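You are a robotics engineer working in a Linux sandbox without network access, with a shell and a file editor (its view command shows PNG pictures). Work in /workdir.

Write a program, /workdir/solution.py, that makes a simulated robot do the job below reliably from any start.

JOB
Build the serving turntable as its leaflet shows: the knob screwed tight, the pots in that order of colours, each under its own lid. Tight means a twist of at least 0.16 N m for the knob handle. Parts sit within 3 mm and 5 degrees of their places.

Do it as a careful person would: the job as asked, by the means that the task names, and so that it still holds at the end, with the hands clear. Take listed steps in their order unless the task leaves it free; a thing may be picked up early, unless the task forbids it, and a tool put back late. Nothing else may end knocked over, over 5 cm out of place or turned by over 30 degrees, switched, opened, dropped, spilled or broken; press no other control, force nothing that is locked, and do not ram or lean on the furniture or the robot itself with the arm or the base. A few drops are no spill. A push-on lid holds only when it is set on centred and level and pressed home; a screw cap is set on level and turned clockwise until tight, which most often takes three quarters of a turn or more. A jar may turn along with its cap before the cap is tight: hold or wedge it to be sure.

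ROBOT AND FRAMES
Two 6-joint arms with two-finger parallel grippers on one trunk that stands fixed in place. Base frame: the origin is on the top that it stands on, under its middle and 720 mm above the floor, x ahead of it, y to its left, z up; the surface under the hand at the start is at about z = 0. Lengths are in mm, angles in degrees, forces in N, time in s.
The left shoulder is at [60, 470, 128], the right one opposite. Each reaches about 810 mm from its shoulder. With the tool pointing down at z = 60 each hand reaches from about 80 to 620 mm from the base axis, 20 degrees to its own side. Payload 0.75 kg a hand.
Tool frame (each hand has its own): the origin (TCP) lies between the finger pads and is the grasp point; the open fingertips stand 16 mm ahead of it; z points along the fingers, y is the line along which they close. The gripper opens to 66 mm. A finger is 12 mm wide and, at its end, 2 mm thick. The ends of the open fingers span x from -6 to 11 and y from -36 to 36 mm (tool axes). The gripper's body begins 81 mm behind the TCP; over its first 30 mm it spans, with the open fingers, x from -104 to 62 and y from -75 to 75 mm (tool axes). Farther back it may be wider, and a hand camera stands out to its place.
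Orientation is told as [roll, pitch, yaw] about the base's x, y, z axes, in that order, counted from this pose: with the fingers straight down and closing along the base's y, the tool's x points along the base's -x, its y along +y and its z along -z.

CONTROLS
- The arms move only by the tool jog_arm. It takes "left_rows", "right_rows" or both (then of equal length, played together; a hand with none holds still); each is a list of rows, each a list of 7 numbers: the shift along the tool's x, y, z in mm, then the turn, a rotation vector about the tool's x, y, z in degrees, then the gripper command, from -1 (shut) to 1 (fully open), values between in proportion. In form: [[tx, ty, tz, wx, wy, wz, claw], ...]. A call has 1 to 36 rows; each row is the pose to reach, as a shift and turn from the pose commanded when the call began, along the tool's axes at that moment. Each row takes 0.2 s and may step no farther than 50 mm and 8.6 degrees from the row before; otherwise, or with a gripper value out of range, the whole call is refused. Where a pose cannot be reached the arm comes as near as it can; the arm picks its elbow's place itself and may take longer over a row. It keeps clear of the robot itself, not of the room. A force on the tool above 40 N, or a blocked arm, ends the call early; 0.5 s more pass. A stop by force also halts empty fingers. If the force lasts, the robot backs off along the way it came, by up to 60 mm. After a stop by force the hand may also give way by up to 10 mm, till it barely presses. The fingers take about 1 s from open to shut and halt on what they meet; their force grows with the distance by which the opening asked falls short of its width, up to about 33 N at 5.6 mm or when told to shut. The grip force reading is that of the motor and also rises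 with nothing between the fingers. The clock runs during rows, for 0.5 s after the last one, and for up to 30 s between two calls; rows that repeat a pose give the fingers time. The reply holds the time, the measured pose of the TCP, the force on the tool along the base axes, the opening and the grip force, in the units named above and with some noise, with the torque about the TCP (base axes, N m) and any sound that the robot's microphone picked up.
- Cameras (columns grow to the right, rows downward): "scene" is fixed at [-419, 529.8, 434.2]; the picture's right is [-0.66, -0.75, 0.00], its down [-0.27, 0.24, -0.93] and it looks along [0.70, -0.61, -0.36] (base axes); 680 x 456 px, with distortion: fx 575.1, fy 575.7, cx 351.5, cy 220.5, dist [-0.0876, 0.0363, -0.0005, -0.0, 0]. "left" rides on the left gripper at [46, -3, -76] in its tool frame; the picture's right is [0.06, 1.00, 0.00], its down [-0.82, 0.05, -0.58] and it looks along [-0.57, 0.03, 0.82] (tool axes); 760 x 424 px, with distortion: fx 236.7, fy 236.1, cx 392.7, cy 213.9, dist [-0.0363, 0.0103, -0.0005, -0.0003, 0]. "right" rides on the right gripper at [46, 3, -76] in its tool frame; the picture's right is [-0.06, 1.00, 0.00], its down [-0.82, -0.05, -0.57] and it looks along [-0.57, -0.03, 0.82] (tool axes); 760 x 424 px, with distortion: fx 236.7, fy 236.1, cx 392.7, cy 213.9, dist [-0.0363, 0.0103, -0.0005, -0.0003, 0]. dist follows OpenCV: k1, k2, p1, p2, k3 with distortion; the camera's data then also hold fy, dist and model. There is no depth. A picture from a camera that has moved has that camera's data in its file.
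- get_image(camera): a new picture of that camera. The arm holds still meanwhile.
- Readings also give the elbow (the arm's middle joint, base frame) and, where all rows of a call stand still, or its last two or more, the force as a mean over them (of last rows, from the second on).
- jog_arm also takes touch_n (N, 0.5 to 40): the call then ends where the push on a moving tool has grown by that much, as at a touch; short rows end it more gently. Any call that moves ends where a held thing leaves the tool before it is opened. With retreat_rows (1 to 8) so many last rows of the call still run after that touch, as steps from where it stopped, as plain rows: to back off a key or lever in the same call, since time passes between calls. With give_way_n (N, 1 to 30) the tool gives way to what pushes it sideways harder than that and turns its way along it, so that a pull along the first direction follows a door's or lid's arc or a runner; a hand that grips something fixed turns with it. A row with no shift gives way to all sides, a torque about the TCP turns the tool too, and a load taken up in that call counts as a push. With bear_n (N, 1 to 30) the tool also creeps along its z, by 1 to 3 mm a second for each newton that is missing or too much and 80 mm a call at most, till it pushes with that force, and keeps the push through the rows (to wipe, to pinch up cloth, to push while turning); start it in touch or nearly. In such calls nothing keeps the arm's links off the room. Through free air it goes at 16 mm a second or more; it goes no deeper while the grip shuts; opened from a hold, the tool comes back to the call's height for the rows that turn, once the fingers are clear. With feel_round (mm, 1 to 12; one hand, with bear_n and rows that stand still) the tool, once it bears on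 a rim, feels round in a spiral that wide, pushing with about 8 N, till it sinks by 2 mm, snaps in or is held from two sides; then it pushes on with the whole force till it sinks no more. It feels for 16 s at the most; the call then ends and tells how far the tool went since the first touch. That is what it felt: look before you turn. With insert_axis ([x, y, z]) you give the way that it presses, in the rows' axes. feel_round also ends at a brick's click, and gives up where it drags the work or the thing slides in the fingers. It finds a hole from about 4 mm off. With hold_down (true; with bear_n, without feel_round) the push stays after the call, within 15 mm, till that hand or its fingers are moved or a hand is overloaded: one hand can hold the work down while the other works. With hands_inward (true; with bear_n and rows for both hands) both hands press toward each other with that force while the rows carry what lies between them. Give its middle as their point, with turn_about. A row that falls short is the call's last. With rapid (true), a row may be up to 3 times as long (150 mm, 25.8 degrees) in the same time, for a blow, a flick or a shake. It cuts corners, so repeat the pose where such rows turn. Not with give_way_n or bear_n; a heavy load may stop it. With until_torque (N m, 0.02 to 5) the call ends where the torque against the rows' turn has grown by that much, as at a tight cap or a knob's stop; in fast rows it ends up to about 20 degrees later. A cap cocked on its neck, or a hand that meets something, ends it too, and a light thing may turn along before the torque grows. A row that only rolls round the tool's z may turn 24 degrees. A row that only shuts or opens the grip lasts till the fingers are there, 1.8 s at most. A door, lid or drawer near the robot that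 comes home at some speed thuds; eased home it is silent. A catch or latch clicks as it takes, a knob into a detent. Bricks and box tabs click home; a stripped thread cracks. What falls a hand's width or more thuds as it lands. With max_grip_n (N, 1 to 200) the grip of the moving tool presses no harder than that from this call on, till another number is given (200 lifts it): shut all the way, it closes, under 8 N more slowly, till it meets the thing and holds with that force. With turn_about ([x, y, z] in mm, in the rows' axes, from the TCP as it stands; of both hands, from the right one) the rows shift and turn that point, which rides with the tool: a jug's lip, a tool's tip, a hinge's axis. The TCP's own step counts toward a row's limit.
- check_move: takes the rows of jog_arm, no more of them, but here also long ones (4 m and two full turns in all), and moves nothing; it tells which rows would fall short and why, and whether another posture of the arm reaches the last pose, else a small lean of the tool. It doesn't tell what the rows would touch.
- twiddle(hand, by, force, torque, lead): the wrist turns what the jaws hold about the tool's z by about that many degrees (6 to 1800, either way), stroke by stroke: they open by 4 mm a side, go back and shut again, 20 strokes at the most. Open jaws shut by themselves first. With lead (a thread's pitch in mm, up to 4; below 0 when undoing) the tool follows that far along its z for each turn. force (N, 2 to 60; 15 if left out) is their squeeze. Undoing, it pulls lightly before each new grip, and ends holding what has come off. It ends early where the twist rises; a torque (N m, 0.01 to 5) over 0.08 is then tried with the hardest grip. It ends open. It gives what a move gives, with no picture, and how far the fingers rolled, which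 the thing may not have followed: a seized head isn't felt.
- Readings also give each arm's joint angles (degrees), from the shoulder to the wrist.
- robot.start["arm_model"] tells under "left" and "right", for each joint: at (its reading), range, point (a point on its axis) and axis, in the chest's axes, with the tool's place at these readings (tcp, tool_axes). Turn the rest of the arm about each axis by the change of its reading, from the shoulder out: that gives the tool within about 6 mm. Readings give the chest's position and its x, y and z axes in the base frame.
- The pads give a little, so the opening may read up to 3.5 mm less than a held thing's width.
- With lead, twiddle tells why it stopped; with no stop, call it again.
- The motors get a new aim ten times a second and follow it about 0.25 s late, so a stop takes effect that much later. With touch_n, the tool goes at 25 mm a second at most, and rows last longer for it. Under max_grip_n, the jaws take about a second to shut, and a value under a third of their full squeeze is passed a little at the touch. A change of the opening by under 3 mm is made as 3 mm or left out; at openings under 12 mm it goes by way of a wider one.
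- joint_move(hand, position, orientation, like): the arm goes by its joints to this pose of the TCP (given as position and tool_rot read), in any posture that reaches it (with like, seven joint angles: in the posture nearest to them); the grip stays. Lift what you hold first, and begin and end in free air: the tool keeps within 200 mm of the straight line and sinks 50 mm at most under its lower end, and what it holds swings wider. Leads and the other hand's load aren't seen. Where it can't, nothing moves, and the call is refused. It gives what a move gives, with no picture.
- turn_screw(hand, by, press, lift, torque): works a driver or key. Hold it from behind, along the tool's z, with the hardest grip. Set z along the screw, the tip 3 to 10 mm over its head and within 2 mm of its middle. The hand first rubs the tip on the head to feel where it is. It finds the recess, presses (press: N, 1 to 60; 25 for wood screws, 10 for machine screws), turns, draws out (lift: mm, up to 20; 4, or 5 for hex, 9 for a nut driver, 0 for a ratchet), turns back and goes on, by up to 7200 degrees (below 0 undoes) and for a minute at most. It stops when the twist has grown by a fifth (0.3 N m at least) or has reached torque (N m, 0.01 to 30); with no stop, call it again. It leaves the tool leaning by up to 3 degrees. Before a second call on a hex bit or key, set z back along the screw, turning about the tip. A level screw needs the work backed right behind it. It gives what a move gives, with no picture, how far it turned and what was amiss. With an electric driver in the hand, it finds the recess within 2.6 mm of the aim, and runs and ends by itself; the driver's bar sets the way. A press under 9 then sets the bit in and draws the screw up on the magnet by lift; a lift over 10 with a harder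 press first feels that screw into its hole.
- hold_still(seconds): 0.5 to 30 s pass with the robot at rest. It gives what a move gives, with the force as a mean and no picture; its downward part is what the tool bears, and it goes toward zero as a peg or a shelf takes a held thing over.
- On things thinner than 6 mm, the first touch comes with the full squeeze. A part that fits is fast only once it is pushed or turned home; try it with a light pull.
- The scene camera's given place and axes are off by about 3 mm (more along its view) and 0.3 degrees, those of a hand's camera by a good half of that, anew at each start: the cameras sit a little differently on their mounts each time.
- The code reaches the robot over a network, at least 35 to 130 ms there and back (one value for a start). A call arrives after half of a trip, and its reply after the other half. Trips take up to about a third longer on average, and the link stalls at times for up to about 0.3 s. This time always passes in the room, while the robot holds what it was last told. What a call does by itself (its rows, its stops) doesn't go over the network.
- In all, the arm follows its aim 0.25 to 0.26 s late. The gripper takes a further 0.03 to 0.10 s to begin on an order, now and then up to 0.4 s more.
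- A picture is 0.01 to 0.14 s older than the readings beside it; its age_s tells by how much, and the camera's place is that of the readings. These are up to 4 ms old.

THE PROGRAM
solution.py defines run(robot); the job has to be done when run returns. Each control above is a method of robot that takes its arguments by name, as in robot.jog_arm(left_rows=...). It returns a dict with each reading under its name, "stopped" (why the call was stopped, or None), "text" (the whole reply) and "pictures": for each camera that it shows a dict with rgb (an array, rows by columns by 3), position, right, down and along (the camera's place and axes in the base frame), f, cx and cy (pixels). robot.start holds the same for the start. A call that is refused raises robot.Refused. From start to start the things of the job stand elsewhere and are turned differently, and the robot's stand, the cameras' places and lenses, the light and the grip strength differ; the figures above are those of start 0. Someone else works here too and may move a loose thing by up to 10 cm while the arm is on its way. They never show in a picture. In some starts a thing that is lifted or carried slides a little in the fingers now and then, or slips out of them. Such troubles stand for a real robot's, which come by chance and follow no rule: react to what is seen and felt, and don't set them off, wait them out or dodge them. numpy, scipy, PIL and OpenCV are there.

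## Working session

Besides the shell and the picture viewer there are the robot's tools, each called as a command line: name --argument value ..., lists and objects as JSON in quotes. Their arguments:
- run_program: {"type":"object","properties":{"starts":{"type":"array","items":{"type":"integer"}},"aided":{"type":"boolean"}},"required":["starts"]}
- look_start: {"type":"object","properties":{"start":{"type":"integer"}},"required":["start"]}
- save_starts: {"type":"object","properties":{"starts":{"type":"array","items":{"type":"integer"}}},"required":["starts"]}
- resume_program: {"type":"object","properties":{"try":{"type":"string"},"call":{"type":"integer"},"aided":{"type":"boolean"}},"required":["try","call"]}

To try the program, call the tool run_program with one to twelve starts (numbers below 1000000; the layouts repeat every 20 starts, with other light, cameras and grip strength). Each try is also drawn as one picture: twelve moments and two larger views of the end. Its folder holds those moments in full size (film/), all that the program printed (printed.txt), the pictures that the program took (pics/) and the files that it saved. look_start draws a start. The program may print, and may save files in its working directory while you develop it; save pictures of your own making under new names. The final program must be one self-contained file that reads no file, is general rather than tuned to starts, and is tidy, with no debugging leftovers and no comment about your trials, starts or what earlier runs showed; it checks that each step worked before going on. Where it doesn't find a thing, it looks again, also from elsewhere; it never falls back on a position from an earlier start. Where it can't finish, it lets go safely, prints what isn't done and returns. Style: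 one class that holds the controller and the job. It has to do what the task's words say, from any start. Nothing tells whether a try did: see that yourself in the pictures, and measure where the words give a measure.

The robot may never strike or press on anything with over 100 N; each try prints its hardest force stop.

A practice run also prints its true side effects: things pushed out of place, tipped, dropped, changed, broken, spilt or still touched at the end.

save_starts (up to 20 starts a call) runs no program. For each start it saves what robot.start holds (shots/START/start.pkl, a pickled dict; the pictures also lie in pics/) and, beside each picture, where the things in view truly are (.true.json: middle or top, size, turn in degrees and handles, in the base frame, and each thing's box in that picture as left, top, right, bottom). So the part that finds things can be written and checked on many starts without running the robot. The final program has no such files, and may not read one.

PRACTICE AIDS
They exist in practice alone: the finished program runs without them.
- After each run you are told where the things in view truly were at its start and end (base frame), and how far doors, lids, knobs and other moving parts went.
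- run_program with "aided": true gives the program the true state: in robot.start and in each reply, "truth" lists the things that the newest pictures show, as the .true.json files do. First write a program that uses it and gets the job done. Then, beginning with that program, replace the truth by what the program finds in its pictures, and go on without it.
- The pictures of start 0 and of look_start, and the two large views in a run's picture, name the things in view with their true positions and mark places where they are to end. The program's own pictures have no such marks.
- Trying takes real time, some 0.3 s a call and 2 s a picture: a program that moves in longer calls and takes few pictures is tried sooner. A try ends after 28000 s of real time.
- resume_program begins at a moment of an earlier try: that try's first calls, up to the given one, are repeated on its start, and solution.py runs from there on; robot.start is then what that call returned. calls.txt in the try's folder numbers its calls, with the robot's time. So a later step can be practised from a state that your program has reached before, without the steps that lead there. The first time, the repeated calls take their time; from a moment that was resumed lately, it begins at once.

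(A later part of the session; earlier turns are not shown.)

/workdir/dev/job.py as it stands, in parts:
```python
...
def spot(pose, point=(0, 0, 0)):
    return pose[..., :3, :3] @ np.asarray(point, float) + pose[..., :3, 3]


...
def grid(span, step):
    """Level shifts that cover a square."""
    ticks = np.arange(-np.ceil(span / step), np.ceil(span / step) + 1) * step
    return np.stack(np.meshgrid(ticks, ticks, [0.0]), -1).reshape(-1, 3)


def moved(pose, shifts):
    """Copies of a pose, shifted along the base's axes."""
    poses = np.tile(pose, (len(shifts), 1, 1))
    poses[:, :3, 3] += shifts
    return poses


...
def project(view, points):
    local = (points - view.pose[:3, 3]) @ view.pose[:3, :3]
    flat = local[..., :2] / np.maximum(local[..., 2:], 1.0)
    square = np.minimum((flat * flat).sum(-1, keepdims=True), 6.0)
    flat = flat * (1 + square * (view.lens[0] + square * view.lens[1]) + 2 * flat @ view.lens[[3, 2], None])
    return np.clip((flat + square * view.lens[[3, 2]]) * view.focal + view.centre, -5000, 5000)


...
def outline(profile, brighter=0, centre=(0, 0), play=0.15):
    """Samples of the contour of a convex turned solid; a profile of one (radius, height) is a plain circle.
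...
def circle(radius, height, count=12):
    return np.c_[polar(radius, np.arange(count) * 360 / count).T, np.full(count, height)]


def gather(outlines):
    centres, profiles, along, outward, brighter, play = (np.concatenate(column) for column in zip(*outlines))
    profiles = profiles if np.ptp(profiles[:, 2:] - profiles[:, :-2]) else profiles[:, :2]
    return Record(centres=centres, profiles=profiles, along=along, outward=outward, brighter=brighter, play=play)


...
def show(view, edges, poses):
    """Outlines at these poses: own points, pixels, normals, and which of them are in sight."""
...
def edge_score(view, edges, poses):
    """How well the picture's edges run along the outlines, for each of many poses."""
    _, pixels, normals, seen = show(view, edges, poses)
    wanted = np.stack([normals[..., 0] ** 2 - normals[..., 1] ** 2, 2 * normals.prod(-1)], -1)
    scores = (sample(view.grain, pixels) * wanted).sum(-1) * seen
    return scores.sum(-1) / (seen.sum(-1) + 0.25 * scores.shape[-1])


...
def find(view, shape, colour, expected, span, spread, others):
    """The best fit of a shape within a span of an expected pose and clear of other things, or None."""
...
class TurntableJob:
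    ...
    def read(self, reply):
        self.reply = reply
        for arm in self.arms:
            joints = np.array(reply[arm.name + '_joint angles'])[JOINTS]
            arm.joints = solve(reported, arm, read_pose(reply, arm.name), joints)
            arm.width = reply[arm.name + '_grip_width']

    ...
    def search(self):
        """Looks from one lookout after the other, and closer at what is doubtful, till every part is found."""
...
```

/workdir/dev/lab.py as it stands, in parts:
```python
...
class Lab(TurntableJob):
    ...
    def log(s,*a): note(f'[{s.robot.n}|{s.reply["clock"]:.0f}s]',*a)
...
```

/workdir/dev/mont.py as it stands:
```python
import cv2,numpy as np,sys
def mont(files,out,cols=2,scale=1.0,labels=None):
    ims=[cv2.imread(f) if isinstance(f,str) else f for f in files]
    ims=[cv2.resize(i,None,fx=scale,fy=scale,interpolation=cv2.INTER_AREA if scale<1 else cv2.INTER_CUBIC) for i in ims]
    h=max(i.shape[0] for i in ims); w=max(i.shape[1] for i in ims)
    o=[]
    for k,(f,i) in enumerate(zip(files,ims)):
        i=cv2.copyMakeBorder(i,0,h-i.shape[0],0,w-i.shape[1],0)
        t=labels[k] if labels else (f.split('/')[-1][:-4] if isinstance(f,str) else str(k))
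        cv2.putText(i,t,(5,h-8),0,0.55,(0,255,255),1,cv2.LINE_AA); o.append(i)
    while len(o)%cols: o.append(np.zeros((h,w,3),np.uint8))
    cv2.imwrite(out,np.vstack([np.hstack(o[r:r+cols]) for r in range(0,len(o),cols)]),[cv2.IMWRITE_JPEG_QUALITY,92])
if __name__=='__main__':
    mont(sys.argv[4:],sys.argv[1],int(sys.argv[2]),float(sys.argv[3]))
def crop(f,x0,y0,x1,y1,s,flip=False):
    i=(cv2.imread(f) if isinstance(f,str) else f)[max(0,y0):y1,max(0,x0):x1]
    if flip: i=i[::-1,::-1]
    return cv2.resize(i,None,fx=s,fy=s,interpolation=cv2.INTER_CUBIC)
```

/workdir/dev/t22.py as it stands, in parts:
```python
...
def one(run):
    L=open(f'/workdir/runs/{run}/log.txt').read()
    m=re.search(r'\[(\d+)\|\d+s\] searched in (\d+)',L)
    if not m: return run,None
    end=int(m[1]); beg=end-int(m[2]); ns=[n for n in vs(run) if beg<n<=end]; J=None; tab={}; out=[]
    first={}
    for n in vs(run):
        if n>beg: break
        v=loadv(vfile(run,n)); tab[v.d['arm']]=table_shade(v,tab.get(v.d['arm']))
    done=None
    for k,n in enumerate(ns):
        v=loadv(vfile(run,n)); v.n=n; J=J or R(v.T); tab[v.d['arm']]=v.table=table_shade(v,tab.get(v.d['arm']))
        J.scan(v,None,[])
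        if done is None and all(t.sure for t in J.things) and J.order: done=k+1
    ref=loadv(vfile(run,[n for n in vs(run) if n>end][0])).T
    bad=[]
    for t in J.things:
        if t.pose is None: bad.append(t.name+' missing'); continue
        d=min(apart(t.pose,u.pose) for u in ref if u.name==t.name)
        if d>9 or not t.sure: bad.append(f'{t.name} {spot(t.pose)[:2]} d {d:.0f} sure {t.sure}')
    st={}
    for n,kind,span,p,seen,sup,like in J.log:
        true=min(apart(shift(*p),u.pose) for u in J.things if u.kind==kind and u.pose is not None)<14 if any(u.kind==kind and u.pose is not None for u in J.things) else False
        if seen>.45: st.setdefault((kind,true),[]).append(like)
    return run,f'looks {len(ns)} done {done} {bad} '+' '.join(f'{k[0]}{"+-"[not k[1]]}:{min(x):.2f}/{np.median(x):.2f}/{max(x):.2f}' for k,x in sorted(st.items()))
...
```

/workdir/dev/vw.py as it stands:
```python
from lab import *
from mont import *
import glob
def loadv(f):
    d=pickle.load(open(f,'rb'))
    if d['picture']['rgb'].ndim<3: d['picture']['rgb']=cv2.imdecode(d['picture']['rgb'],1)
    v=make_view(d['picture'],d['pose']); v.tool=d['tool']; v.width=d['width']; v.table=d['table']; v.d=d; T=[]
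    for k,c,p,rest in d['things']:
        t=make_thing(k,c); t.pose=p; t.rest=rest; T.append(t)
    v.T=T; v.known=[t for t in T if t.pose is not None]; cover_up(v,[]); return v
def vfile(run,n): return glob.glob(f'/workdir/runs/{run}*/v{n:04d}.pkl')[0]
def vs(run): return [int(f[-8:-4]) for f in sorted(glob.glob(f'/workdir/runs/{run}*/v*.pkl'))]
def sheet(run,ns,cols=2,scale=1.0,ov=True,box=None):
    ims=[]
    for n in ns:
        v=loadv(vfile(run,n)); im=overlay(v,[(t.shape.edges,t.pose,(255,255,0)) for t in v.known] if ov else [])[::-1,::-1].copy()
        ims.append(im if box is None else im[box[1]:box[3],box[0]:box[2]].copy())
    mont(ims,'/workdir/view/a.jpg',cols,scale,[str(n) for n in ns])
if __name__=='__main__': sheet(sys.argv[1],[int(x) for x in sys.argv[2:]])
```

View /workdir/view/a.jpg

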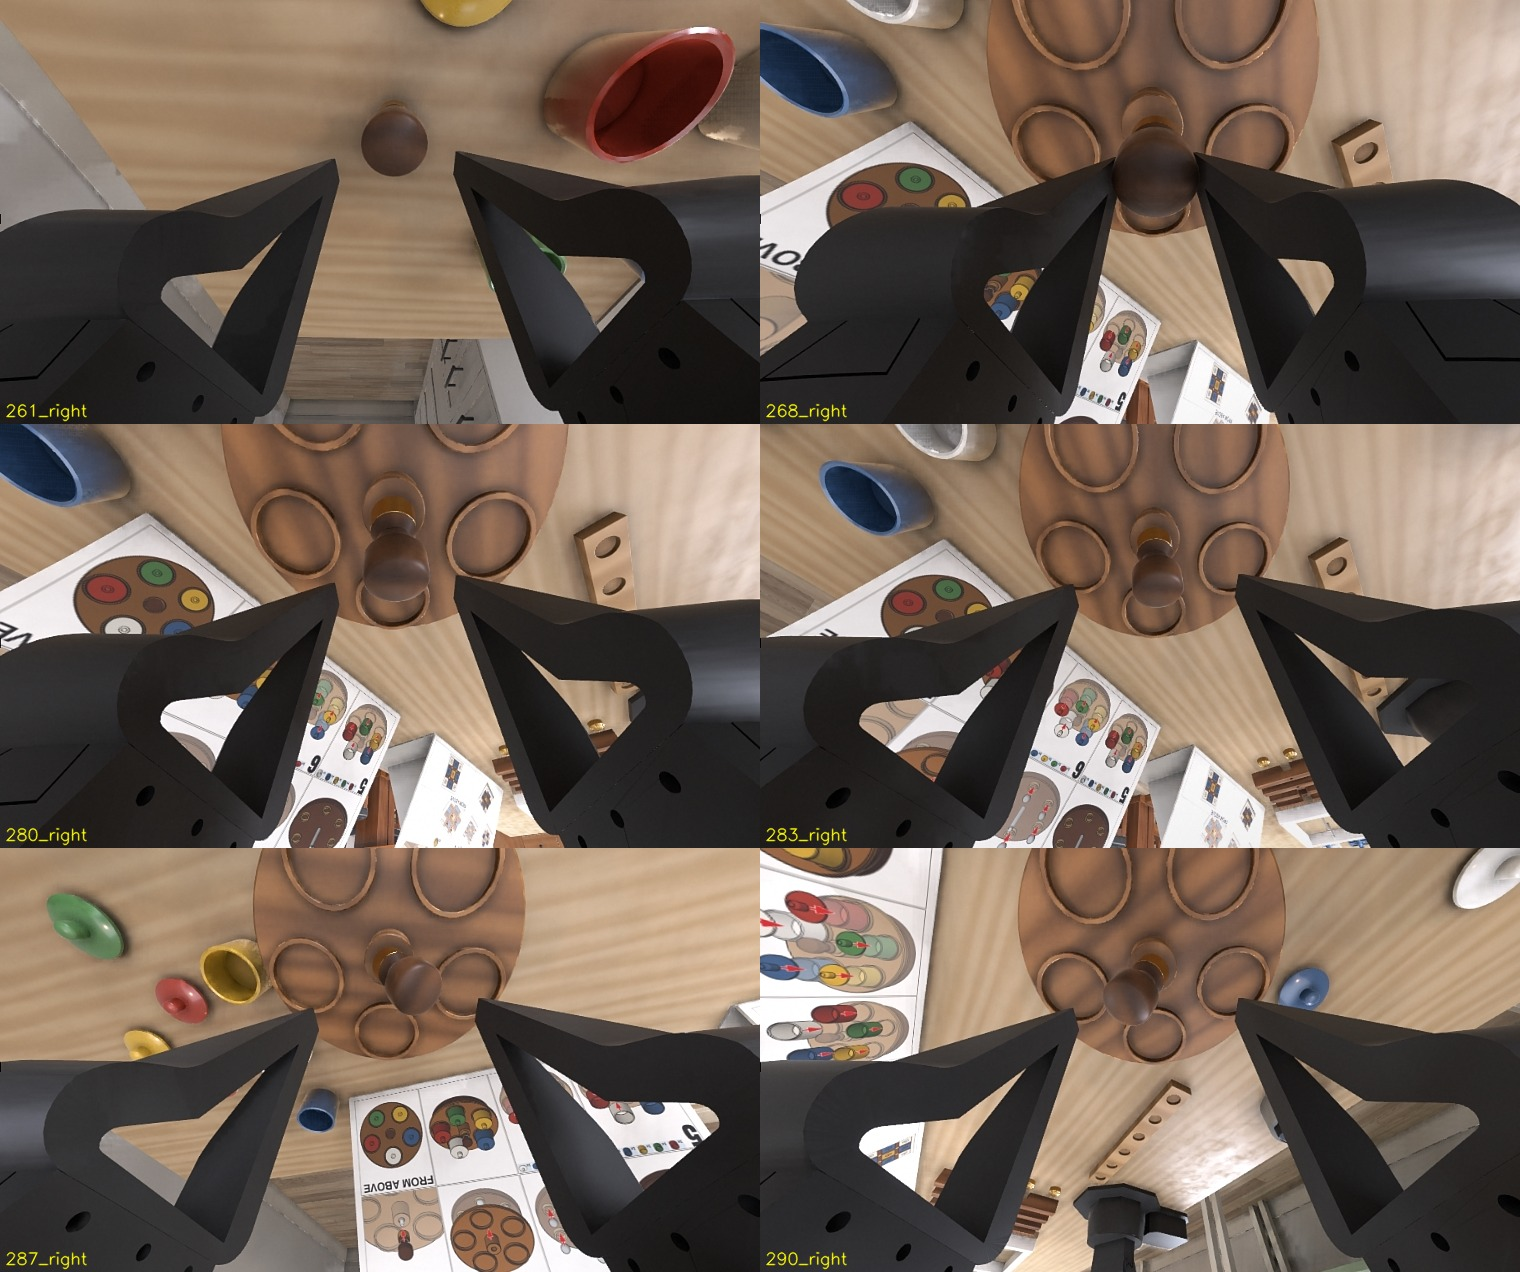

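run_program --starts '[2002,2004]'

```text
start 2002: the program ran to its end; ended at 811 s after 557 calls; force stops 0; side effects: none; picture: runs/036_start2002/film.png
truly, at the start (base frame, mm): turntable base middle [317.0, -62.0, 50.0], turned -90.0 degrees; steel ball middle [166.0, 349.0, 21.0], turned -88.0 degrees; steel ball middle [168.0, 297.0, 21.0], turned -88.0 degrees; steel ball middle [169.0, 245.0, 21.0], turned -88.0 degrees; steel ball middle [170.0, 193.0, 21.0], turned -88.0 degrees; steel ball middle [172.0, 141.0, 21.0], turned -88.0 degrees; steel ball middle [173.0, 89.0, 21.0], turned -88.0 degrees; platter middle [346.0, 252.0, 22.0], turned -78.0 degrees; relish pot middle [403.0, -227.0, 21.0], turned -107.0 degrees; pot lid middle [97.0, -290.0, 16.0], turned -112.0 degrees; relish pot middle [508.0, -231.0, 21.0], turned -89.0 degrees; pot lid middle [145.0, -124.0, 16.0], turned -67.0 degrees; relish pot middle [296.0, -218.0, 21.0], turned -83.0 degrees; pot lid middle [348.0, -412.0, 16.0], turned -113.0 degrees; relish pot middle [522.0, -345.0, 21.0], turned -78.0 degrees; pot lid middle [219.0, -350.0, 16.0], turned -104.0 degrees
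truly, at the end (base frame, mm): turntable base middle [317.0, -62.0, 50.0], turned -90.0 degrees; platter middle [317.0, -62.0, 64.0], turned -103.0 degrees; relish pot middle [357.0, 4.0, 73.0], turned 6.0 degrees; pot lid middle [358.0, 4.0, 102.0], turned -72.0 degrees; relish pot middle [266.0, -3.0, 73.0], turned -84.0 degrees; pot lid middle [265.0, -4.0, 102.0], turned -57.0 degrees; relish pot middle [246.0, -90.0, 73.0], turned -89.0 degrees; pot lid middle [246.0, -90.0, 102.0], turned 10.0 degrees; relish pot middle [323.0, -138.0, 73.0], turned -34.0 degrees; pot lid middle [323.0, -137.0, 102.0], turned -10.0 degrees; relish pot middle [392.0, -78.0, 73.0], turned -68.0 degrees; pot lid middle [393.0, -78.0, 102.0], turned -1.0 degrees; knob handle middle [317.0, -62.0, 114.0], turned -40.0 degrees; rosette middle [280.0, 480.0, 8.0], turned -90.0 degrees; rosette middle [220.0, 480.0, 8.0], turned -90.0 degrees; rosette middle [340.0, 480.0, 8.0], turned -90.0 degrees
[206] Setback: the platter is not where it was
The turntable is built.

start 2004: the program ran to its end; ended at 803 s after 540 calls; force stops 0; side effects: none; picture: runs/036_start2004/film.png
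truly, at the start (base frame, mm): turntable base middle [341.0, -70.0, 50.0], turned -89.0 degrees; steel ball middle [168.0, 356.0, 21.0], turned -83.0 degrees; steel ball middle [174.0, 304.0, 21.0], turned -83.0 degrees; steel ball middle [180.0, 252.0, 21.0], turned -83.0 degrees; steel ball middle [186.0, 201.0, 21.0], turned -83.0 degrees; steel ball middle [192.0, 149.0, 21.0], turned -83.0 degrees; steel ball middle [198.0, 97.0, 21.0], turned -83.0 degrees; platter middle [359.0, 209.0, 22.0], turned -85.0 degrees; relish pot middle [395.0, -224.0, 21.0], turned -73.0 degrees; pot lid middle [200.0, -405.0, 16.0], turned -112.0 degrees; relish pot middle [490.0, -220.0, 21.0], turned -90.0 degrees; pot lid middle [92.0, -113.0, 16.0], turned -92.0 degrees; relish pot middle [304.0, -220.0, 21.0], turned -97.0 degrees; pot lid middle [384.0, -421.0, 16.0], turned -121.0 degrees; relish pot middle [507.0, -294.0, 21.0], turned -89.0 degrees; pot lid middle [219.0, -243.0, 16.0], turned -121.0 degrees
truly, at the end (base frame, mm): turntable base middle [341.0, -71.0, 50.0], turned -89.0 degrees; platter middle [341.0, -71.0, 64.0], turned -106.0 degrees; relish pot middle [384.0, -6.0, 73.0], turned -63.0 degrees; pot lid middle [384.0, -6.0, 102.0], turned -21.0 degrees; relish pot middle [294.0, -10.0, 73.0], turned -145.0 degrees; pot lid middle [294.0, -10.0, 102.0], turned -114.0 degrees; relish pot middle [269.0, -96.0, 73.0], turned -100.0 degrees; pot lid middle [269.0, -97.0, 102.0], turned 4.0 degrees; relish pot middle [345.0, -147.0, 73.0], turned -9.0 degrees; pot lid middle [345.0, -147.0, 102.0], turned -46.0 degrees; relish pot middle [416.0, -90.0, 73.0], turned -80.0 degrees; pot lid middle [415.0, -89.0, 102.0], turned 5.0 degrees; knob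 handle middle [341.0, -71.0, 114.0], turned -76.0 degrees; rosette middle [280.0, 480.0, 8.0], turned -90.0 degrees; rosette middle [220.0, 480.0, 8.0], turned -90.0 degrees; rosette middle [340.0, 480.0, 8.0], turned -90.0 degrees
The turntable is built.
```

```bash
cd /workdir/dev; for r in 034_start27 034_start2001 034_start2003 034_start2005 036_start2002 036_start2004 029_start17 029_start15 029_start16 029_start18 029_start31; do echo $r; grep -A7 "insert knob" ../runs/$r/log.txt | grep -E "insert knob|down|spiral|STOP|thread" | sed -E 's/at \[[^]]*\]//; s/T \[.*//' | cut -c1-170; done; cat exp10.py | head -50
cat > ../solution.py <<'E'
def run(robot):
    print(robot.start['text'][:900])
    r=robot.get_image(camera='right'); r=robot.get_image(camera='scene')
E
```

```text
034_start27
[255|360s] insert knob  err [-0.1  0.5  7.6] rot [-0.  -0.4 -0.2] w 30.4 F [5.6, 10.4, 1.1] 
[256|362s]     down  err [ 0.1  0.1 -2.7] rot [ 0.1 -0.2  0.2] w 30.4 F [5.8, 10.6, 3.9] 
[260|366s]   thread 6.3
034_start2001
[216|292s] insert knob  err [ 0.  -0.4  7.8] rot [-0.1  0.1 -0.2] w 30.2 F [7.9, 11.8, 2.4] 
[217|294s]     down  err [-0.3 -0.3 -1.5] rot [-0.1 -0.   0.1] w 30.2 F [6.6, 10.5, 3.4] 
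[221|298s]   thread 5.9
034_start2003
[216|299s] insert knob  err [ 0.3 -0.2  7.1] rot [ 0.2  0.5 -0.3] w 30.2 F [-7.0, -9.8, -4.2] 
[217|301s]     down  err [ 0.5  0.4 -2.8] rot [-0.  -0.1  0. ] w 30.5 F [7.1, 10.1, 4.2] 
[221|305s]   thread 5.8
034_start2005
[242|331s] insert knob  err [0.  0.  6.9] rot [ 0.3  0.1 -0.1] w 30.4 F [-7.9, -12.7, -4.6] 
[243|333s]     down  err [ 0.3 -0.  -3.2] rot [ 0.1  0.1 -0.1] w 30.4 F [4.1, 8.0, 1.8] 
[247|337s]   thread 5.9
036_start2002
[262|348s] insert knob  err [0.4 0.4 7.2] rot [0.2 0.2 0.2] w 30.2 F [2.2, 3.8, -1.1] 
[263|350s]     down  err [ 0.4  0.4 -1.3] rot [ 0.  -0.1  0.2] w 30.2 F [6.1, 11.7, -0.3] 
[267|354s]   thread 5.6
036_start2004
[234|319s] insert knob  err [ 0.1 -0.1  7.6] rot [ 0.   0.2 -0.1] w 30.4 F [6.2, 9.4, 1.3] 
[235|321s]     down  err [-0.5  0.5 -0.4] rot [ 0.1  0.  -0.2] w 30.4 F [6.4, 6.7, 2.6] 
[239|325s]   thread 5.2
029_start17
[205|285s] insert knob  err [0.7 0.2 7.2] rot [-0.   0.5 -0.1] w 30.4 F [-3.1, -7.2, -3.2] 
[206|287s]     down  err [ 0.1 -0.   3.4] rot [-0.1 -0.9 -0.1] w 30.4 F [4.3, 5.7, 4.7] 
[207|294s]     spiral  err [1.3 1.5 3.4] rot [ 0.  -1.  -0.1] w 30.4 F [-5.8, -7.4, 4.6] 
[208|301s]     spiral  err [1.4 1.7 3.2] rot [-0.2 -0.5 -0.2] w 30.4 F [-5.5, -6.4, 4.5] 
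[243|346s] insert knob  err [0.8 0.2 8.8] rot [0.  0.1 0.1] w 30.4 F [2.6, 5.9, -1.8] 
[244|347s]     down  err [1.6 0.3 3.6] rot [ 0.  -0.8  0. ] w 30.4 F [4.2, 3.5, 17.8] 
[245|355s]     spiral  err [0.6 0.4 3.7] rot [-0.2 -0.6 -0.2] w 30.4 F [-5.8, -6.2, 5.3] 
[246|362s]     spiral  err [2.  1.4 2.9] rot [-0.2 -0.5  0.1] w 30.4 F [-5.6, -7.8, 4.3] 
[270|396s] insert knob  err [ 0.6 -0.1  8.5] rot [-0.1 -0.5  0.1] w 29.9 F [0.4, 0.1, 1.0] 
[271|397s]     down  err [2.4 2.9 7.5] rot [-0.1 -1.6 -0. ] w 29.9 F [3.7, 3.2, 14.7] 
[272|405s]     spiral  err [1.9 2.2 7.1] rot [-0.1 -1.3 -0.1] w 29.9 F [-4.0, -5.5, 6.5] 
[273|412s]     spiral  err [2.6 2.7 6.1] rot [-0.7 -1.3 -0. ] w 29.9 F [-2.1, -4.5, 6.9] 
[302|451s] insert knob  err [-0.6 -0.7  8.4] rot [0.  0.2 0.1] w 30.4 F [-2.2, -5.7, -1.9] 
[303|452s]     down  err [0.8 1.8 3.7] rot [-0.1 -0.7 -0.3] w 30.4 F [1.4, 4.1, 17.1] 
[304|460s]     spiral  err [1.  1.1 3.6] rot [-0.1 -0.8 -0.3] w 30.4 F [-6.3, -7.4, 4.3] 
[305|467s]     spiral  err [ 0.1 -0.6 -1.3] rot [-0.2  0.3 -0.3] w 30.4 F [-8.6, -11.3, 0.1] 
[309|471s]   thread 5.1
029_start15
[242|321s] insert knob  err [0.3 0.  7.1] rot [0.2 0.6 0. ] w 30.2 F [-5.4, -11.8, -4.8] 
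[243|323s]     down  err [ 0.2  0.5 -0.9] rot [0.  0.1 0.1] w 30.2 F [7.2, 12.6, 2.6] 
[247|326s]   thread 5.4
029_start16
[294|402s] insert knob  err [ 0.7 -0.2  6.4] rot [ 0.2  0.7 -0. ] w 30.2 F [-6.3, -7.9, -3.3] 
[295|404s]     down  err [ 0.6 -0.3 -1. ] rot [-0.1 -0.  -0. ] w 30.2 F [8.1, 11.0, 4.6] 
[299|408s]   thread 5.7
029_start18
[213|299s] insert knob  err [-0.1  0.3  7.2] rot [-0.1  0.  -0.3] w 30.7 F [7.6, 12.3, 3.2] 
[214|301s]     down  err [ 0.3 -0.5 -0.8] rot [-0.1  0.  -0.1] w 30.7 F [5.6, 12.7, 3.8] 
[218|305s]   thread 6.8
029_start31
[256|347s] insert knob  err [0.1 0.6 8.5] rot [ 0.1 -0.4  0. ] w 30.5 F [5.2, 7.3, -0.3] 
[257|349s]     down  err [-0.3 -0.2  3.3] rot [ 0.  -0.5  0. ] w 30.5 F [6.3, 10.8, 6.4] 
[258|356s]     spiral  err [ 1.7 -0.2  3.4] rot [-0.1 -0.5 -0.2] w 30.5 F [-8.1, -9.5, 0.8] 
[259|364s]     spiral  err [ 1.2  0.9 -1.5] rot [-0.1  0.1 -0.2] w 30.5 F [-9.2, -12.9, -1.4] 
[263|369s]   thread 6.2
from lab import *
import lab
FOOT=gather([outline([(12.4,13.5)],-1)])
def foot(j,a):
    v=j.look(a); cover_up(v,[]); K=a.held.pose; e=copy.copy(FOOT); d=(spot(v.pose)-spot(K))@K[:3,:3]; m=FOOT.outward[:,:2]@d[:2]/np.linalg.norm(d[:2])>.6
    for k in vars(e): setattr(e,k,getattr(FOOT,k)[m])
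    r=fit(v,e,K,(3,3,.05,.05,.05,.05),(5,4,3,2)); return v,((spot(r.pose)-spot(K))@v.tool[:3,:3])[:2]
def run(robot):
    j=Lab.load(robot,'/workdir/runs/029_start17/ck_188.pkl'); a=j.right; seat=shift(z=54); fresh=False
    plan=[(0,0,'L'),(1.5,0,'L'),(-1.5,0,'L'),(0,1.5,'L'),(0,-1.5,'L'),(2.5,0,'L'),(-2.5,0,'L'),(0,2.5,'L'),(0,-2.5,'L'),(2.5,0,'F'),(-2.5,0,'F'),(0,2.5,'F'),(0,-2.5,'F')]
    for x,y,how in plan:
        if not fresh:
            j.knob.tried=[]; j.take(a,j.knob,spot(j.platter.pose@seat)); fresh=True
        h=j.bring(a,spot(j.platter.pose@seat)); v,f0=foot(j,a); j.locate(v,j.platter)
        g0=tool_for(spot(j.platter.pose@seat),h,a.grip); g=g0@shift(x,y)
        j.move(a,shift(z=8)@g,6); j.settle(a,shift(z=8)@g,.6)
        e=lambda: ((spot(actual(a,a.joints))-spot(g0))@g0[:3,:3]*(1,1,-1)).round(1).tolist()
        out=[how,(x,y),'foot',f0.round(1).tolist(),'above',e()]
        p=shift(z=-1.2)@g; j.move(a,p,4,learn=0); out+=['down',e()]
        if how=='L':
            for r in (2.4,3.6):
                if rise(a,g)>.6: j.drive(a,spiral(p,r),learn=0); out+=['sp',e()]
        elif rise(a,g)>.6:
            t0=j.reply['clock']; j.read(j.robot.jog_arm(right_rows=[[0,0,0,0,0,0,-1]]*3,bear_n=4,feel_round=4)); out+=['feel',e(),'%.0fs'%(j.reply['clock']-t0),str(j.reply['stopped'])[:90]]; j.sync(a)
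        j.move(a,shift(z=16)@actual(a,a.joints),4); v,f1=foot(j,a); both(*out,'foot',f1.round(1).tolist())
        if np.linalg.norm(f1)>1.2:
            j.put_back(a); j.knob.sure=False; j.lead=spot(j.knob.pose); j.search(); fresh=False
    if a.held: j.put_back(a)
```

resume_program --try "035_start2002" --call 237

```text
start 2002: the program ran to its end; ended at 322 s after 2 calls; force stops 0; side effects: tt handle is still touched; picture: runs/037_start2002/film.png
truly, at the start (base frame, mm): turntable base middle [317.0, -62.0, 50.0], turned -90.0 degrees; steel ball middle [166.0, 349.0, 21.0], turned -88.0 degrees; steel ball middle [168.0, 297.0, 21.0], turned -88.0 degrees; steel ball middle [169.0, 245.0, 21.0], turned -88.0 degrees; steel ball middle [170.0, 193.0, 21.0], turned -88.0 degrees; steel ball middle [172.0, 141.0, 21.0], turned -88.0 degrees; steel ball middle [173.0, 89.0, 21.0], turned -88.0 degrees; platter middle [346.0, 252.0, 22.0], turned -78.0 degrees; relish pot middle [403.0, -227.0, 21.0], turned -107.0 degrees; pot lid middle [97.0, -290.0, 16.0], turned -112.0 degrees; relish pot middle [508.0, -231.0, 21.0], turned -89.0 degrees; pot lid middle [145.0, -124.0, 16.0], turned -67.0 degrees; relish pot middle [296.0, -218.0, 21.0], turned -83.0 degrees; pot lid middle [348.0, -412.0, 16.0], turned -113.0 degrees; relish pot middle [522.0, -345.0, 21.0], turned -78.0 degrees; pot lid middle [219.0, -350.0, 16.0], turned -104.0 degrees
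truly, at the end (base frame, mm): turntable base middle [317.0, -62.0, 50.0], turned -90.0 degrees; platter middle [317.0, -64.0, 64.0], turned -108.0 degrees; relish pot middle [403.0, -227.0, 21.0], turned -107.0 degrees; pot lid middle [97.0, -290.0, 16.0], turned -112.0 degrees; relish pot middle [508.0, -231.0, 21.0], turned -89.0 degrees; pot lid middle [145.0, -124.0, 16.0], turned -67.0 degrees; relish pot middle [296.0, -218.0, 21.0], turned -83.0 degrees; relish pot middle [522.0, -345.0, 21.0], turned -78.0 degrees; pot lid middle [219.0, -350.0, 16.0], turned -104.0 degrees; relish pot middle [405.0, -327.0, 21.0], turned -86.0 degrees; pot lid middle [307.0, -317.0, 16.0], turned -93.0 degrees; knob handle middle [315.0, -62.0, 126.0], turned -39.0 degrees; rosette middle [280.0, 480.0, 8.0], turned -90.0 degrees; rosette middle [220.0, 480.0, 8.0], turned -90.0 degrees; rosette middle [340.0, 480.0, 8.0], turned -90.0 degrees; ceiling beam middle [320.0, 541.0, 15.0], turned 0.0 degrees
clock: 322.2
left_position: [269.8, 385.0, 227.6]
left_tool_rot: [-1.9, -0.1, -9.5]
left_contact_force: [3.3, -1.3, 2.0]
left_ft_torque: [-0.02, -0.17, 0.0]
left_grip_width: 60.5
left_finger_force: 0.0
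left_joint angles: [20.4, -25.5, 0.0, 115.0, 1.9, 90.1, 10.9]
left_elbow: [-11.0, 496.2, 424.1]
right_position: [318.8, -59.1, 149.4]
right_tool_rot: [-1.9, -0.4, 58.7]
right_contact_force: [3.8, 7.7, 6.2]
right_ft_torque: [-0.16, 0.13, -0.01]
right_grip_width: 30.2
right_finger_force: 33.5
right_joint angles: [58.6, 26.0, 0.0, 68.3, -1.9, 85.4, 0.0]
right_elbow: [157.0, -312.0, 370.9]
right joints allow a turn about the tool's z of: [170.0, -170.0]
chest position: [0.1, -0.0, 128.0]
chest axes: [[1.0, 0.0, 0.0], [0.0, 1.0, 0.0], [0.0, 0.0, 1.0]]
```

resume_program --try "035_start2002" --call 238

```text
start 2002: the program ran to its end; ended at 340 s after 2 calls; force stops 0; side effects: tt handle is still touched; picture: runs/038_start2002/film.png
truly, at the start (base frame, mm): turntable base middle [317.0, -62.0, 50.0], turned -90.0 degrees; steel ball middle [166.0, 349.0, 21.0], turned -88.0 degrees; steel ball middle [168.0, 297.0, 21.0], turned -88.0 degrees; steel ball middle [169.0, 245.0, 21.0], turned -88.0 degrees; steel ball middle [170.0, 193.0, 21.0], turned -88.0 degrees; steel ball middle [172.0, 141.0, 21.0], turned -88.0 degrees; steel ball middle [173.0, 89.0, 21.0], turned -88.0 degrees; platter middle [346.0, 252.0, 22.0], turned -78.0 degrees; relish pot middle [403.0, -227.0, 21.0], turned -107.0 degrees; pot lid middle [97.0, -290.0, 16.0], turned -112.0 degrees; relish pot middle [508.0, -231.0, 21.0], turned -89.0 degrees; pot lid middle [145.0, -124.0, 16.0], turned -67.0 degrees; relish pot middle [296.0, -218.0, 21.0], turned -83.0 degrees; pot lid middle [348.0, -412.0, 16.0], turned -113.0 degrees; relish pot middle [522.0, -345.0, 21.0], turned -78.0 degrees; pot lid middle [219.0, -350.0, 16.0], turned -104.0 degrees
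truly, at the end (base frame, mm): turntable base middle [316.0, -64.0, 50.0], turned -91.0 degrees; platter middle [315.0, -65.0, 64.0], turned -108.0 degrees; relish pot middle [403.0, -227.0, 21.0], turned -107.0 degrees; pot lid middle [97.0, -290.0, 16.0], turned -112.0 degrees; relish pot middle [508.0, -231.0, 21.0], turned -89.0 degrees; pot lid middle [145.0, -124.0, 16.0], turned -67.0 degrees; relish pot middle [296.0, -218.0, 21.0], turned -83.0 degrees; relish pot middle [522.0, -345.0, 21.0], turned -78.0 degrees; pot lid middle [219.0, -350.0, 16.0], turned -104.0 degrees; relish pot middle [405.0, -327.0, 21.0], turned -86.0 degrees; knob handle middle [319.0, -57.0, 124.0], turned -40.0 degrees; rosette middle [280.0, 480.0, 8.0], turned -90.0 degrees; rosette middle [220.0, 480.0, 8.0], turned -90.0 degrees; rosette middle [340.0, 480.0, 8.0], turned -90.0 degrees; ceiling beam middle [320.0, 541.0, 15.0], turned 0.0 degrees; rosette middle [400.0, 480.0, 8.0], turned -90.0 degrees
clock: 340.0
left_position: [269.7, 385.0, 227.5]
left_tool_rot: [-1.9, -0.1, -9.5]
left_contact_force: [3.2, -1.2, 2.0]
left_mean force: [3.79, -2.02, 1.64]
left_ft_torque: [-0.04, -0.15, 0.06]
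left_grip_width: 60.5
left_finger_force: 0.1
left_joint angles: [20.4, -25.5, 0.0, 115.0, 1.9, 90.1, 10.9]
left_elbow: [-11.0, 496.0, 424.3]
right_position: [323.1, -51.9, 146.4]
right_tool_rot: [-2.5, -2.5, 59.0]
right_contact_force: [2.7, 1.7, 12.4]
right_mean force: [-0.54, -2.46, 6.52]
right_ft_torque: [-0.21, -0.03, -0.01]
right_grip_width: 30.2
right_finger_force: 33.3
right_joint angles: [58.8, 26.3, 0.0, 68.4, -2.5, 82.8, 0.1]
right_elbow: [156.9, -310.0, 370.0]
right joints allow a turn about the tool's z of: [170.0, -170.0]
the right tool went since the first touch: [2.8, 7.0, 1.5]
chest position: [0.1, -0.0, 128.0]
chest axes: [[1.0, 0.0, 0.0001], [0.0, 1.0, 0.0], [-0.0001, 0.0, 1.0]]
```

resume_program --try "035_start2002" --call 240

```text
start 2002: the program ran to its end; ended at 350 s after 2 calls; force stops 0; side effects: tt handle is still touched; picture: runs/039_start2002/film.png
truly, at the start (base frame, mm): turntable base middle [317.0, -62.0, 50.0], turned -90.0 degrees; steel ball middle [166.0, 349.0, 21.0], turned -88.0 degrees; steel ball middle [168.0, 297.0, 21.0], turned -88.0 degrees; steel ball middle [169.0, 245.0, 21.0], turned -88.0 degrees; steel ball middle [170.0, 193.0, 21.0], turned -88.0 degrees; steel ball middle [172.0, 141.0, 21.0], turned -88.0 degrees; steel ball middle [173.0, 89.0, 21.0], turned -88.0 degrees; platter middle [346.0, 252.0, 22.0], turned -78.0 degrees; relish pot middle [403.0, -227.0, 21.0], turned -107.0 degrees; pot lid middle [97.0, -290.0, 16.0], turned -112.0 degrees; relish pot middle [508.0, -231.0, 21.0], turned -89.0 degrees; pot lid middle [145.0, -124.0, 16.0], turned -67.0 degrees; relish pot middle [296.0, -218.0, 21.0], turned -83.0 degrees; pot lid middle [348.0, -412.0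, 16.0], turned -113.0 degrees; relish pot middle [522.0, -345.0, 21.0], turned -78.0 degrees; pot lid middle [219.0, -350.0, 16.0], turned -104.0 degrees
truly, at the end (base frame, mm): turntable base middle [316.0, -64.0, 50.0], turned -91.0 degrees; platter middle [315.0, -65.0, 64.0], turned -108.0 degrees; relish pot middle [403.0, -227.0, 21.0], turned -107.0 degrees; pot lid middle [97.0, -290.0, 16.0], turned -112.0 degrees; relish pot middle [508.0, -231.0, 21.0], turned -89.0 degrees; pot lid middle [145.0, -124.0, 16.0], turned -67.0 degrees; relish pot middle [296.0, -218.0, 21.0], turned -83.0 degrees; pot lid middle [348.0, -412.0, 16.0], turned -113.0 degrees; relish pot middle [522.0, -345.0, 21.0], turned -78.0 degrees; pot lid middle [219.0, -350.0, 16.0], turned -104.0 degrees; relish pot middle [405.0, -327.0, 21.0], turned -86.0 degrees; knob handle middle [320.0, -55.0, 119.0], turned -40.0 degrees; rosette middle [280.0, 480.0, 8.0], turned -90.0 degrees; rosette middle [220.0, 480.0, 8.0], turned -90.0 degrees; rosette middle [340.0, 480.0, 8.0], turned -90.0 degrees; ceiling beam middle [320.0, 541.0, 15.0], turned 0.0 degrees
clock: 349.6
left_position: [269.7, 385.0, 227.5]
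left_tool_rot: [-1.9, -0.1, -9.5]
left_contact_force: [0.5, 0.0, 1.2]
left_mean force: [3.76, -2.02, 1.6]
left_ft_torque: [0.01, -0.02, 0.06]
left_grip_width: 60.5
left_finger_force: 0.1
left_joint angles: [20.4, -25.5, 0.0, 115.0, 1.9, 90.1, 10.9]
left_elbow: [-11.0, 496.0, 424.3]
right_position: [324.9, -49.5, 141.5]
right_tool_rot: [-2.5, -4.8, 59.1]
right_contact_force: [-1.2, -3.2, 1.7]
right_mean force: [1.26, 1.1, 6.51]
right_ft_torque: [-0.05, -0.03, 0.01]
right_grip_width: 30.2
right_finger_force: 33.3
right_joint angles: [58.8, 25.3, 0.0, 71.1, -2.5, 78.8, 0.1]
right_elbow: [153.9, -314.0, 374.0]
right joints allow a turn about the tool's z of: [170.0, -170.0]
the right tool went since the first touch: [1.4, 1.8, -5.0]
chest position: [0.1, -0.0, 128.0]
chest axes: [[1.0, 0.0, 0.0], [0.0, 1.0, 0.0], [0.0, 0.0, 1.0]]
stopped in r
```

```bash
cd /workdir/dev; for r in 027_start14 028_start14 027_start13 027_start12 027_start11 026_start6 026_start9 026_start10; do echo $r; grep -B6 -A7 "insert knob" ../runs/$r/log.txt | grep -E "grip knob|shut on knob|insert knob|down|spiral|STOP|thread" | sed -E 's/at \[[^]]*\]//; s/T \[.*//' | cut -c1-170; done; grep -h "^[LF] (" ../runs/030_start17/log.txt | cut -c1-230
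```

```text
027_start14
[241|321s] shut on knob lean 0 j6 -1 in tool [ 3.9  0.1 -0.1]
[246|329s]   grip knob [ 0.2  0.  -2.8  0.   0.   0. ] sup 0.65 w 30.4
[253|337s] insert knob  err [0.1 0.3 5.8] rot [-0.   0.4  0.5] w 30.4 F [-1.6, -6.1, -2.1] 
[254|338s]     down  err [-0.2  0.4  0.6] rot [-0.  -0.3  0.1] w 30.4 F [6.4, 9.5, 4.2] 
028_start14
[236|316s] shut on knob lean 0 j6 -1 in tool [ 4.  -0.2 -0.1]
[250|335s] insert knob  err [0.3 0.3 6.3] rot [-0.1  0.1  0.1] w 30.4 F [-6.0, -10.3, -4.1] 
[251|337s]     down  err [ 0.7 -0.  -0.5] rot [-0.1 -0.3  0.1] w 30.4 F [6.9, 10.0, 2.6] 
[255|340s]   thread 6.3
027_start13
[230|301s] shut on knob lean 0 j6 2 in tool [ 2.9  0.5 -1.1]
[235|309s]   grip knob [ 0.1  0.1 -1.8 -0.  -0.  -0. ] sup 0.80 w 30.3
[236|310s] insert knob  err [-0.1 -0.   8.2] rot [-0.  -0.1  0. ] w 30.3 F [5.2, 9.8, 3.5] 
[237|312s]     down  err [ 0.2  0.2 -2.1] rot [-0.  -0.3  0. ] w 30.3 F [4.8, 9.0, 2.4] 
[241|315s]   thread 6.4
027_start12
[228|300s] shut on knob lean 0 j6 -1 in tool [ 2.7 -0.  -0.5]
[233|307s]   grip knob [ 0.1 -0.   0.2  0.  -0.  -0. ] sup 0.70 w 30.4
[236|311s] insert knob  err [-0.3 -0.3  8.8] rot [ 0.  -0.2  0. ] w 30.4 F [5.0, 7.4, 0.4] 
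[237|312s]     down  err [ 1.3  2.  -1.2] rot [ 0.  -0.5 -0.1] w 30.4 F [0.9, 3.0, 12.0] 
[241|316s]   thread 4.8
027_start11
[287|378s] shut on knob lean 0 j6 -0 in tool [ 3.1 -0.7  0.8]
[292|386s]   grip knob [ 0.1 -0.  -1.3  0.  -0.  -0. ] sup 0.80 w 30.5
[298|393s] insert knob  err [-0.7  0.1  7. ] rot [ 0.2 -0.  -0.4] w 30.5 F [-7.5, -10.7, -3.8] 
[299|395s]     down  err [ 0.6  0.8 -2.3] rot [ 0.1 -0.2  0. ] w 30.5 F [8.4, 12.2, 2.4] 
[303|399s]   thread 6.0
026_start6
[262|335s] shut on knob lean 0 j6 -1 in tool [3.4 0.5 0.3]
[267|343s]   grip knob [ 0.2 -0.   0.   0.   0.   0. ] sup 0.84 w 30.4
[273|349s] insert knob  err [0.5 0.  8.6] rot [-0.3  0.3  0.2] w 30.4 F [6.8, 12.0, 1.5] 
[274|351s]     down  err [-0.2 -0.4 -0.9] rot [-0.2  0.4 -0.1] w 30.4 F [5.3, 9.4, 3.0] 
[278|354s]   thread 4.4
026_start9
[256|335s] shut on knob lean 0 j6 1 in tool [ 3.1 -0.1 -0.5]
[261|343s]   grip knob [ 0.1 -0.   0.2  0.  -0.  -0. ] sup 0.83 w 30.6
[262|345s] insert knob  err [0.2 0.2 7.4] rot [0.1 0.1 0. ] w 30.6 F [0.2, 0.5, 2.0] 
[263|346s]     down  err [-0.2 -0.2 -2.1] rot [ 0.   0.3 -0. ] w 30.6 F [0.1, 1.5, 11.6] 
[267|350s]   thread 4.4
026_start10
[244|319s] shut on knob lean 0 j6 1 in tool [ 3.7  0.1 -0.5]
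[249|327s]   grip knob [ 0.2  0.1  1.5 -0.  -0.  -0. ] sup 0.63 w 30.3
[253|332s] insert knob  err [0.7 0.2 7.9] rot [-0.   0.1 -0.1] w 30.3 F [-5.1, -8.8, -3.5] 
[254|334s]     down  err [ 0.5  0.5 -1.4] rot [-0.  -0.1  0.1] w 30.3 F [8.7, 12.2, 3.5] 
[258|337s]   thread 6.4
L (0, 0) foot [-0.4, -0.4] above [0.3, 0.3, 8.9] down [-2.3, -1.0, 3.0] sp [-0.8, 0.3, -1.0] foot [0.6, -0.2]
L (1.5, 0) foot [0.6, -0.2] above [0.3, 0.1, 9.5] down [1.4, 0.1, 3.4] sp [0.6, -1.1, 3.6] sp [0.0, -2.8, 3.4] foot [1.5, -0.0]
L (-1.5, 0) foot [-0.5, -0.0] above [-1.2, 0.4, 7.0] down [-3.8, 0.5, 2.4] sp [-1.7, 0.4, -1.0] foot [0.6, -0.0]
L (0, 1.5) foot [0.7, -0.1] above [0.1, 1.2, 8.6] down [-1.3, 1.2, 2.8] sp [0.7, 0.5, -1.9] foot [-0.3, -0.1]
L (0, -1.5) foot [-0.3, -0.5] above [-0.4, -1.3, 7.8] down [-1.3, -2.5, 2.5] sp [-0.9, -3.0, 2.6] sp [-1.3, -3.6, 2.4] foot [0.6, 0.0]
L (2.5, 0) foot [0.6, -0.0] above [3.1, 0.0, 7.3] down [2.3, -1.6, 2.9] sp [0.7, -2.5, 2.6] sp [0.1, -2.6, 2.4] foot [0.7, 0.0]
L (-2.5, 0) foot [0.7, -0.0] above [-2.4, -0.0, 7.4] down [-3.7, 0.3, 1.8] sp [-1.4, 0.7, -1.9] foot [-0.3, 0.2]
L (0, 2.5) foot [-0.4, 0.2] above [0.2, 2.3, 9.1] down [0.2, 2.4, 2.4] sp [-1.1, 0.2, -0.9] foot [0.2, -0.4]
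L (0, -2.5) foot [0.2, -0.4] above [-0.2, -3.1, 6.9] down [0.1, -3.2, 2.4] sp [-0.7, -3.2, 2.2] sp [-1.6, -4.8, 2.4] foot [0.3, -0.2]
F (2.5, 0) foot [0.4, -0.1] above [2.9, -0.3, 7.4] down [2.3, 0.6, 2.4] feel [2.3, -1.8, -3.5] 12s stopped in row 3 (right hand): it sank and bears again, or is held from two sides; the com foot [-0.2, -0.4]
F (-2.5, 0) foot [-0.2, -0.4] above [-2.2, -0.1, 8.3] down [-1.2, -0.5, 1.0] feel [-1.0, 0.2, -3.5] 8s stopped in row 3 (right hand): it sank and bears again, or is held from two sides; the com foot [-0.7, 0.0]
F (0, 2.5) foot [-0.8, -0.0] above [-0.1, 2.4, 8.5] down [-1.2, 2.8, 0.9] feel [1.1, 0.3, -3.7] 10s stopped in row 3 (right hand): it sank and bears again, or is held from two sides; the com foot [-0.8, -0.4]
F (0, -2.5) foot [-0.8, -0.3] above [0.6, -3.1, 6.9] down [-0.7, -2.9, 0.8] feel [-1.6, 0.0, -4.8] 17s None foot [-0.9, -0.2]
```

```bash
cd /workdir/dev; cat > t23.py <<'E'
from vw import *
import re
SP=gather([outline([(5,57)],1)])
ims=[];lab=[]
for run in ['034_start27','034_start2001','034_start2003','034_start2005','036_start2002','036_start2004','029_start17','029_start15','029_start16','029_start18','029_start31','027_start12','027_start13','027_start14','026_start9']:
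    L=open(f'/workdir/runs/{run}/log.txt').read(); k=int(re.search(r'\[(\d+)\|\d+s\] shut on knob',L)[1])
    n=[n for n in vs(run) if n<k][-2]; v=loadv(vfile(run,n)); P=[t for t in v.T if t.kind=='platter'][0]
    r=find(v,P.shape,'brown',P.pose,12,(50,50,1.5,.3,.3,20),()); p=r.pose
    poses=moved(p,grid(3,.4)); s=fit(v,SP,poses[edge_score(v,SP,poses).argmax()],(2,2,.1,.1,.1,.1),(2,2,2))
    print(run,n,v.d['arm'],'spindle-platter',(spot(s.pose)-spot(p))[:2],'z %.1f sup %.2f seen %.2f'%(p[2,3],s.support,s.seen))
    c=project(v,spot(p,(0,0,50))[None])[0].astype(int); im=crop(v.picture['rgb'][...,::-1].copy(),c[0]-45,c[1]-45,c[0]+45,c[1]+45,3)
    _,u,_,seen=show(v,SP,s.pose)
    for x in ((u-c+45+.5)*3).astype(int): cv2.circle(im,tuple(map(int,x)),0,(0,0,255),1)
    ims.append(im); lab.append(run[4:])
mont(ims,'/workdir/view/a.jpg',5,1.0,lab)
E
python t23.py
```

```text
034_start27 243 right spindle-platter [-2.6 -3.7] z 41.2 sup 0.72 seen 1.00
034_start2001 204 left spindle-platter [-3.   3.7] z 41.8 sup 0.38 seen 1.00
034_start2003 200 left spindle-platter [2.3 1.6] z 41.5 sup 0.34 seen 1.00
034_start2005 226 right spindle-platter [-2.6 -3.8] z 41.3 sup 0.68 seen 1.00
036_start2002 246 left spindle-platter [-1.2  0.6] z 41.9 sup 0.42 seen 1.00
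036_start2004 216 left spindle-platter [0.8 1.7] z 41.6 sup 0.38 seen 1.00
029_start17 188 left spindle-platter [-1.8  0.1] z 41.8 sup 0.42 seen 1.00
029_start15 228 right spindle-platter [-2.5 -4.5] z 41.8 sup 0.72 seen 1.00
029_start16 275 right spindle-platter [ 0.7 -1.5] z 41.9 sup 0.38 seen 1.00
029_start18 199 left spindle-platter [-2.8  3.7] z 41.6 sup 0.34 seen 1.00
029_start31 239 right spindle-platter [2.2 2.7] z 41.9 sup 0.38 seen 1.00
027_start12 220 left spindle-platter [-2.2 -0.9] z 41.7 sup 0.34 seen 1.00
027_start13 226 right spindle-platter [-2.4 -4.2] z 41.4 sup 0.72 seen 1.00
027_start14 231 right spindle-platter [-2.5 -3.9] z 41.3 sup 0.68 seen 1.00Traceback (most recent call last):
  File "/workdir/dev/t23.py", line 8, in <module>
    r=find(v,P.shape,'brown',P.pose,12,(50,50,1.5,.3,.3,20),()); p=r.pose
                                                                   ^^^^^^
AttributeError: 'NoneType' object has no attribute 'pose'
```

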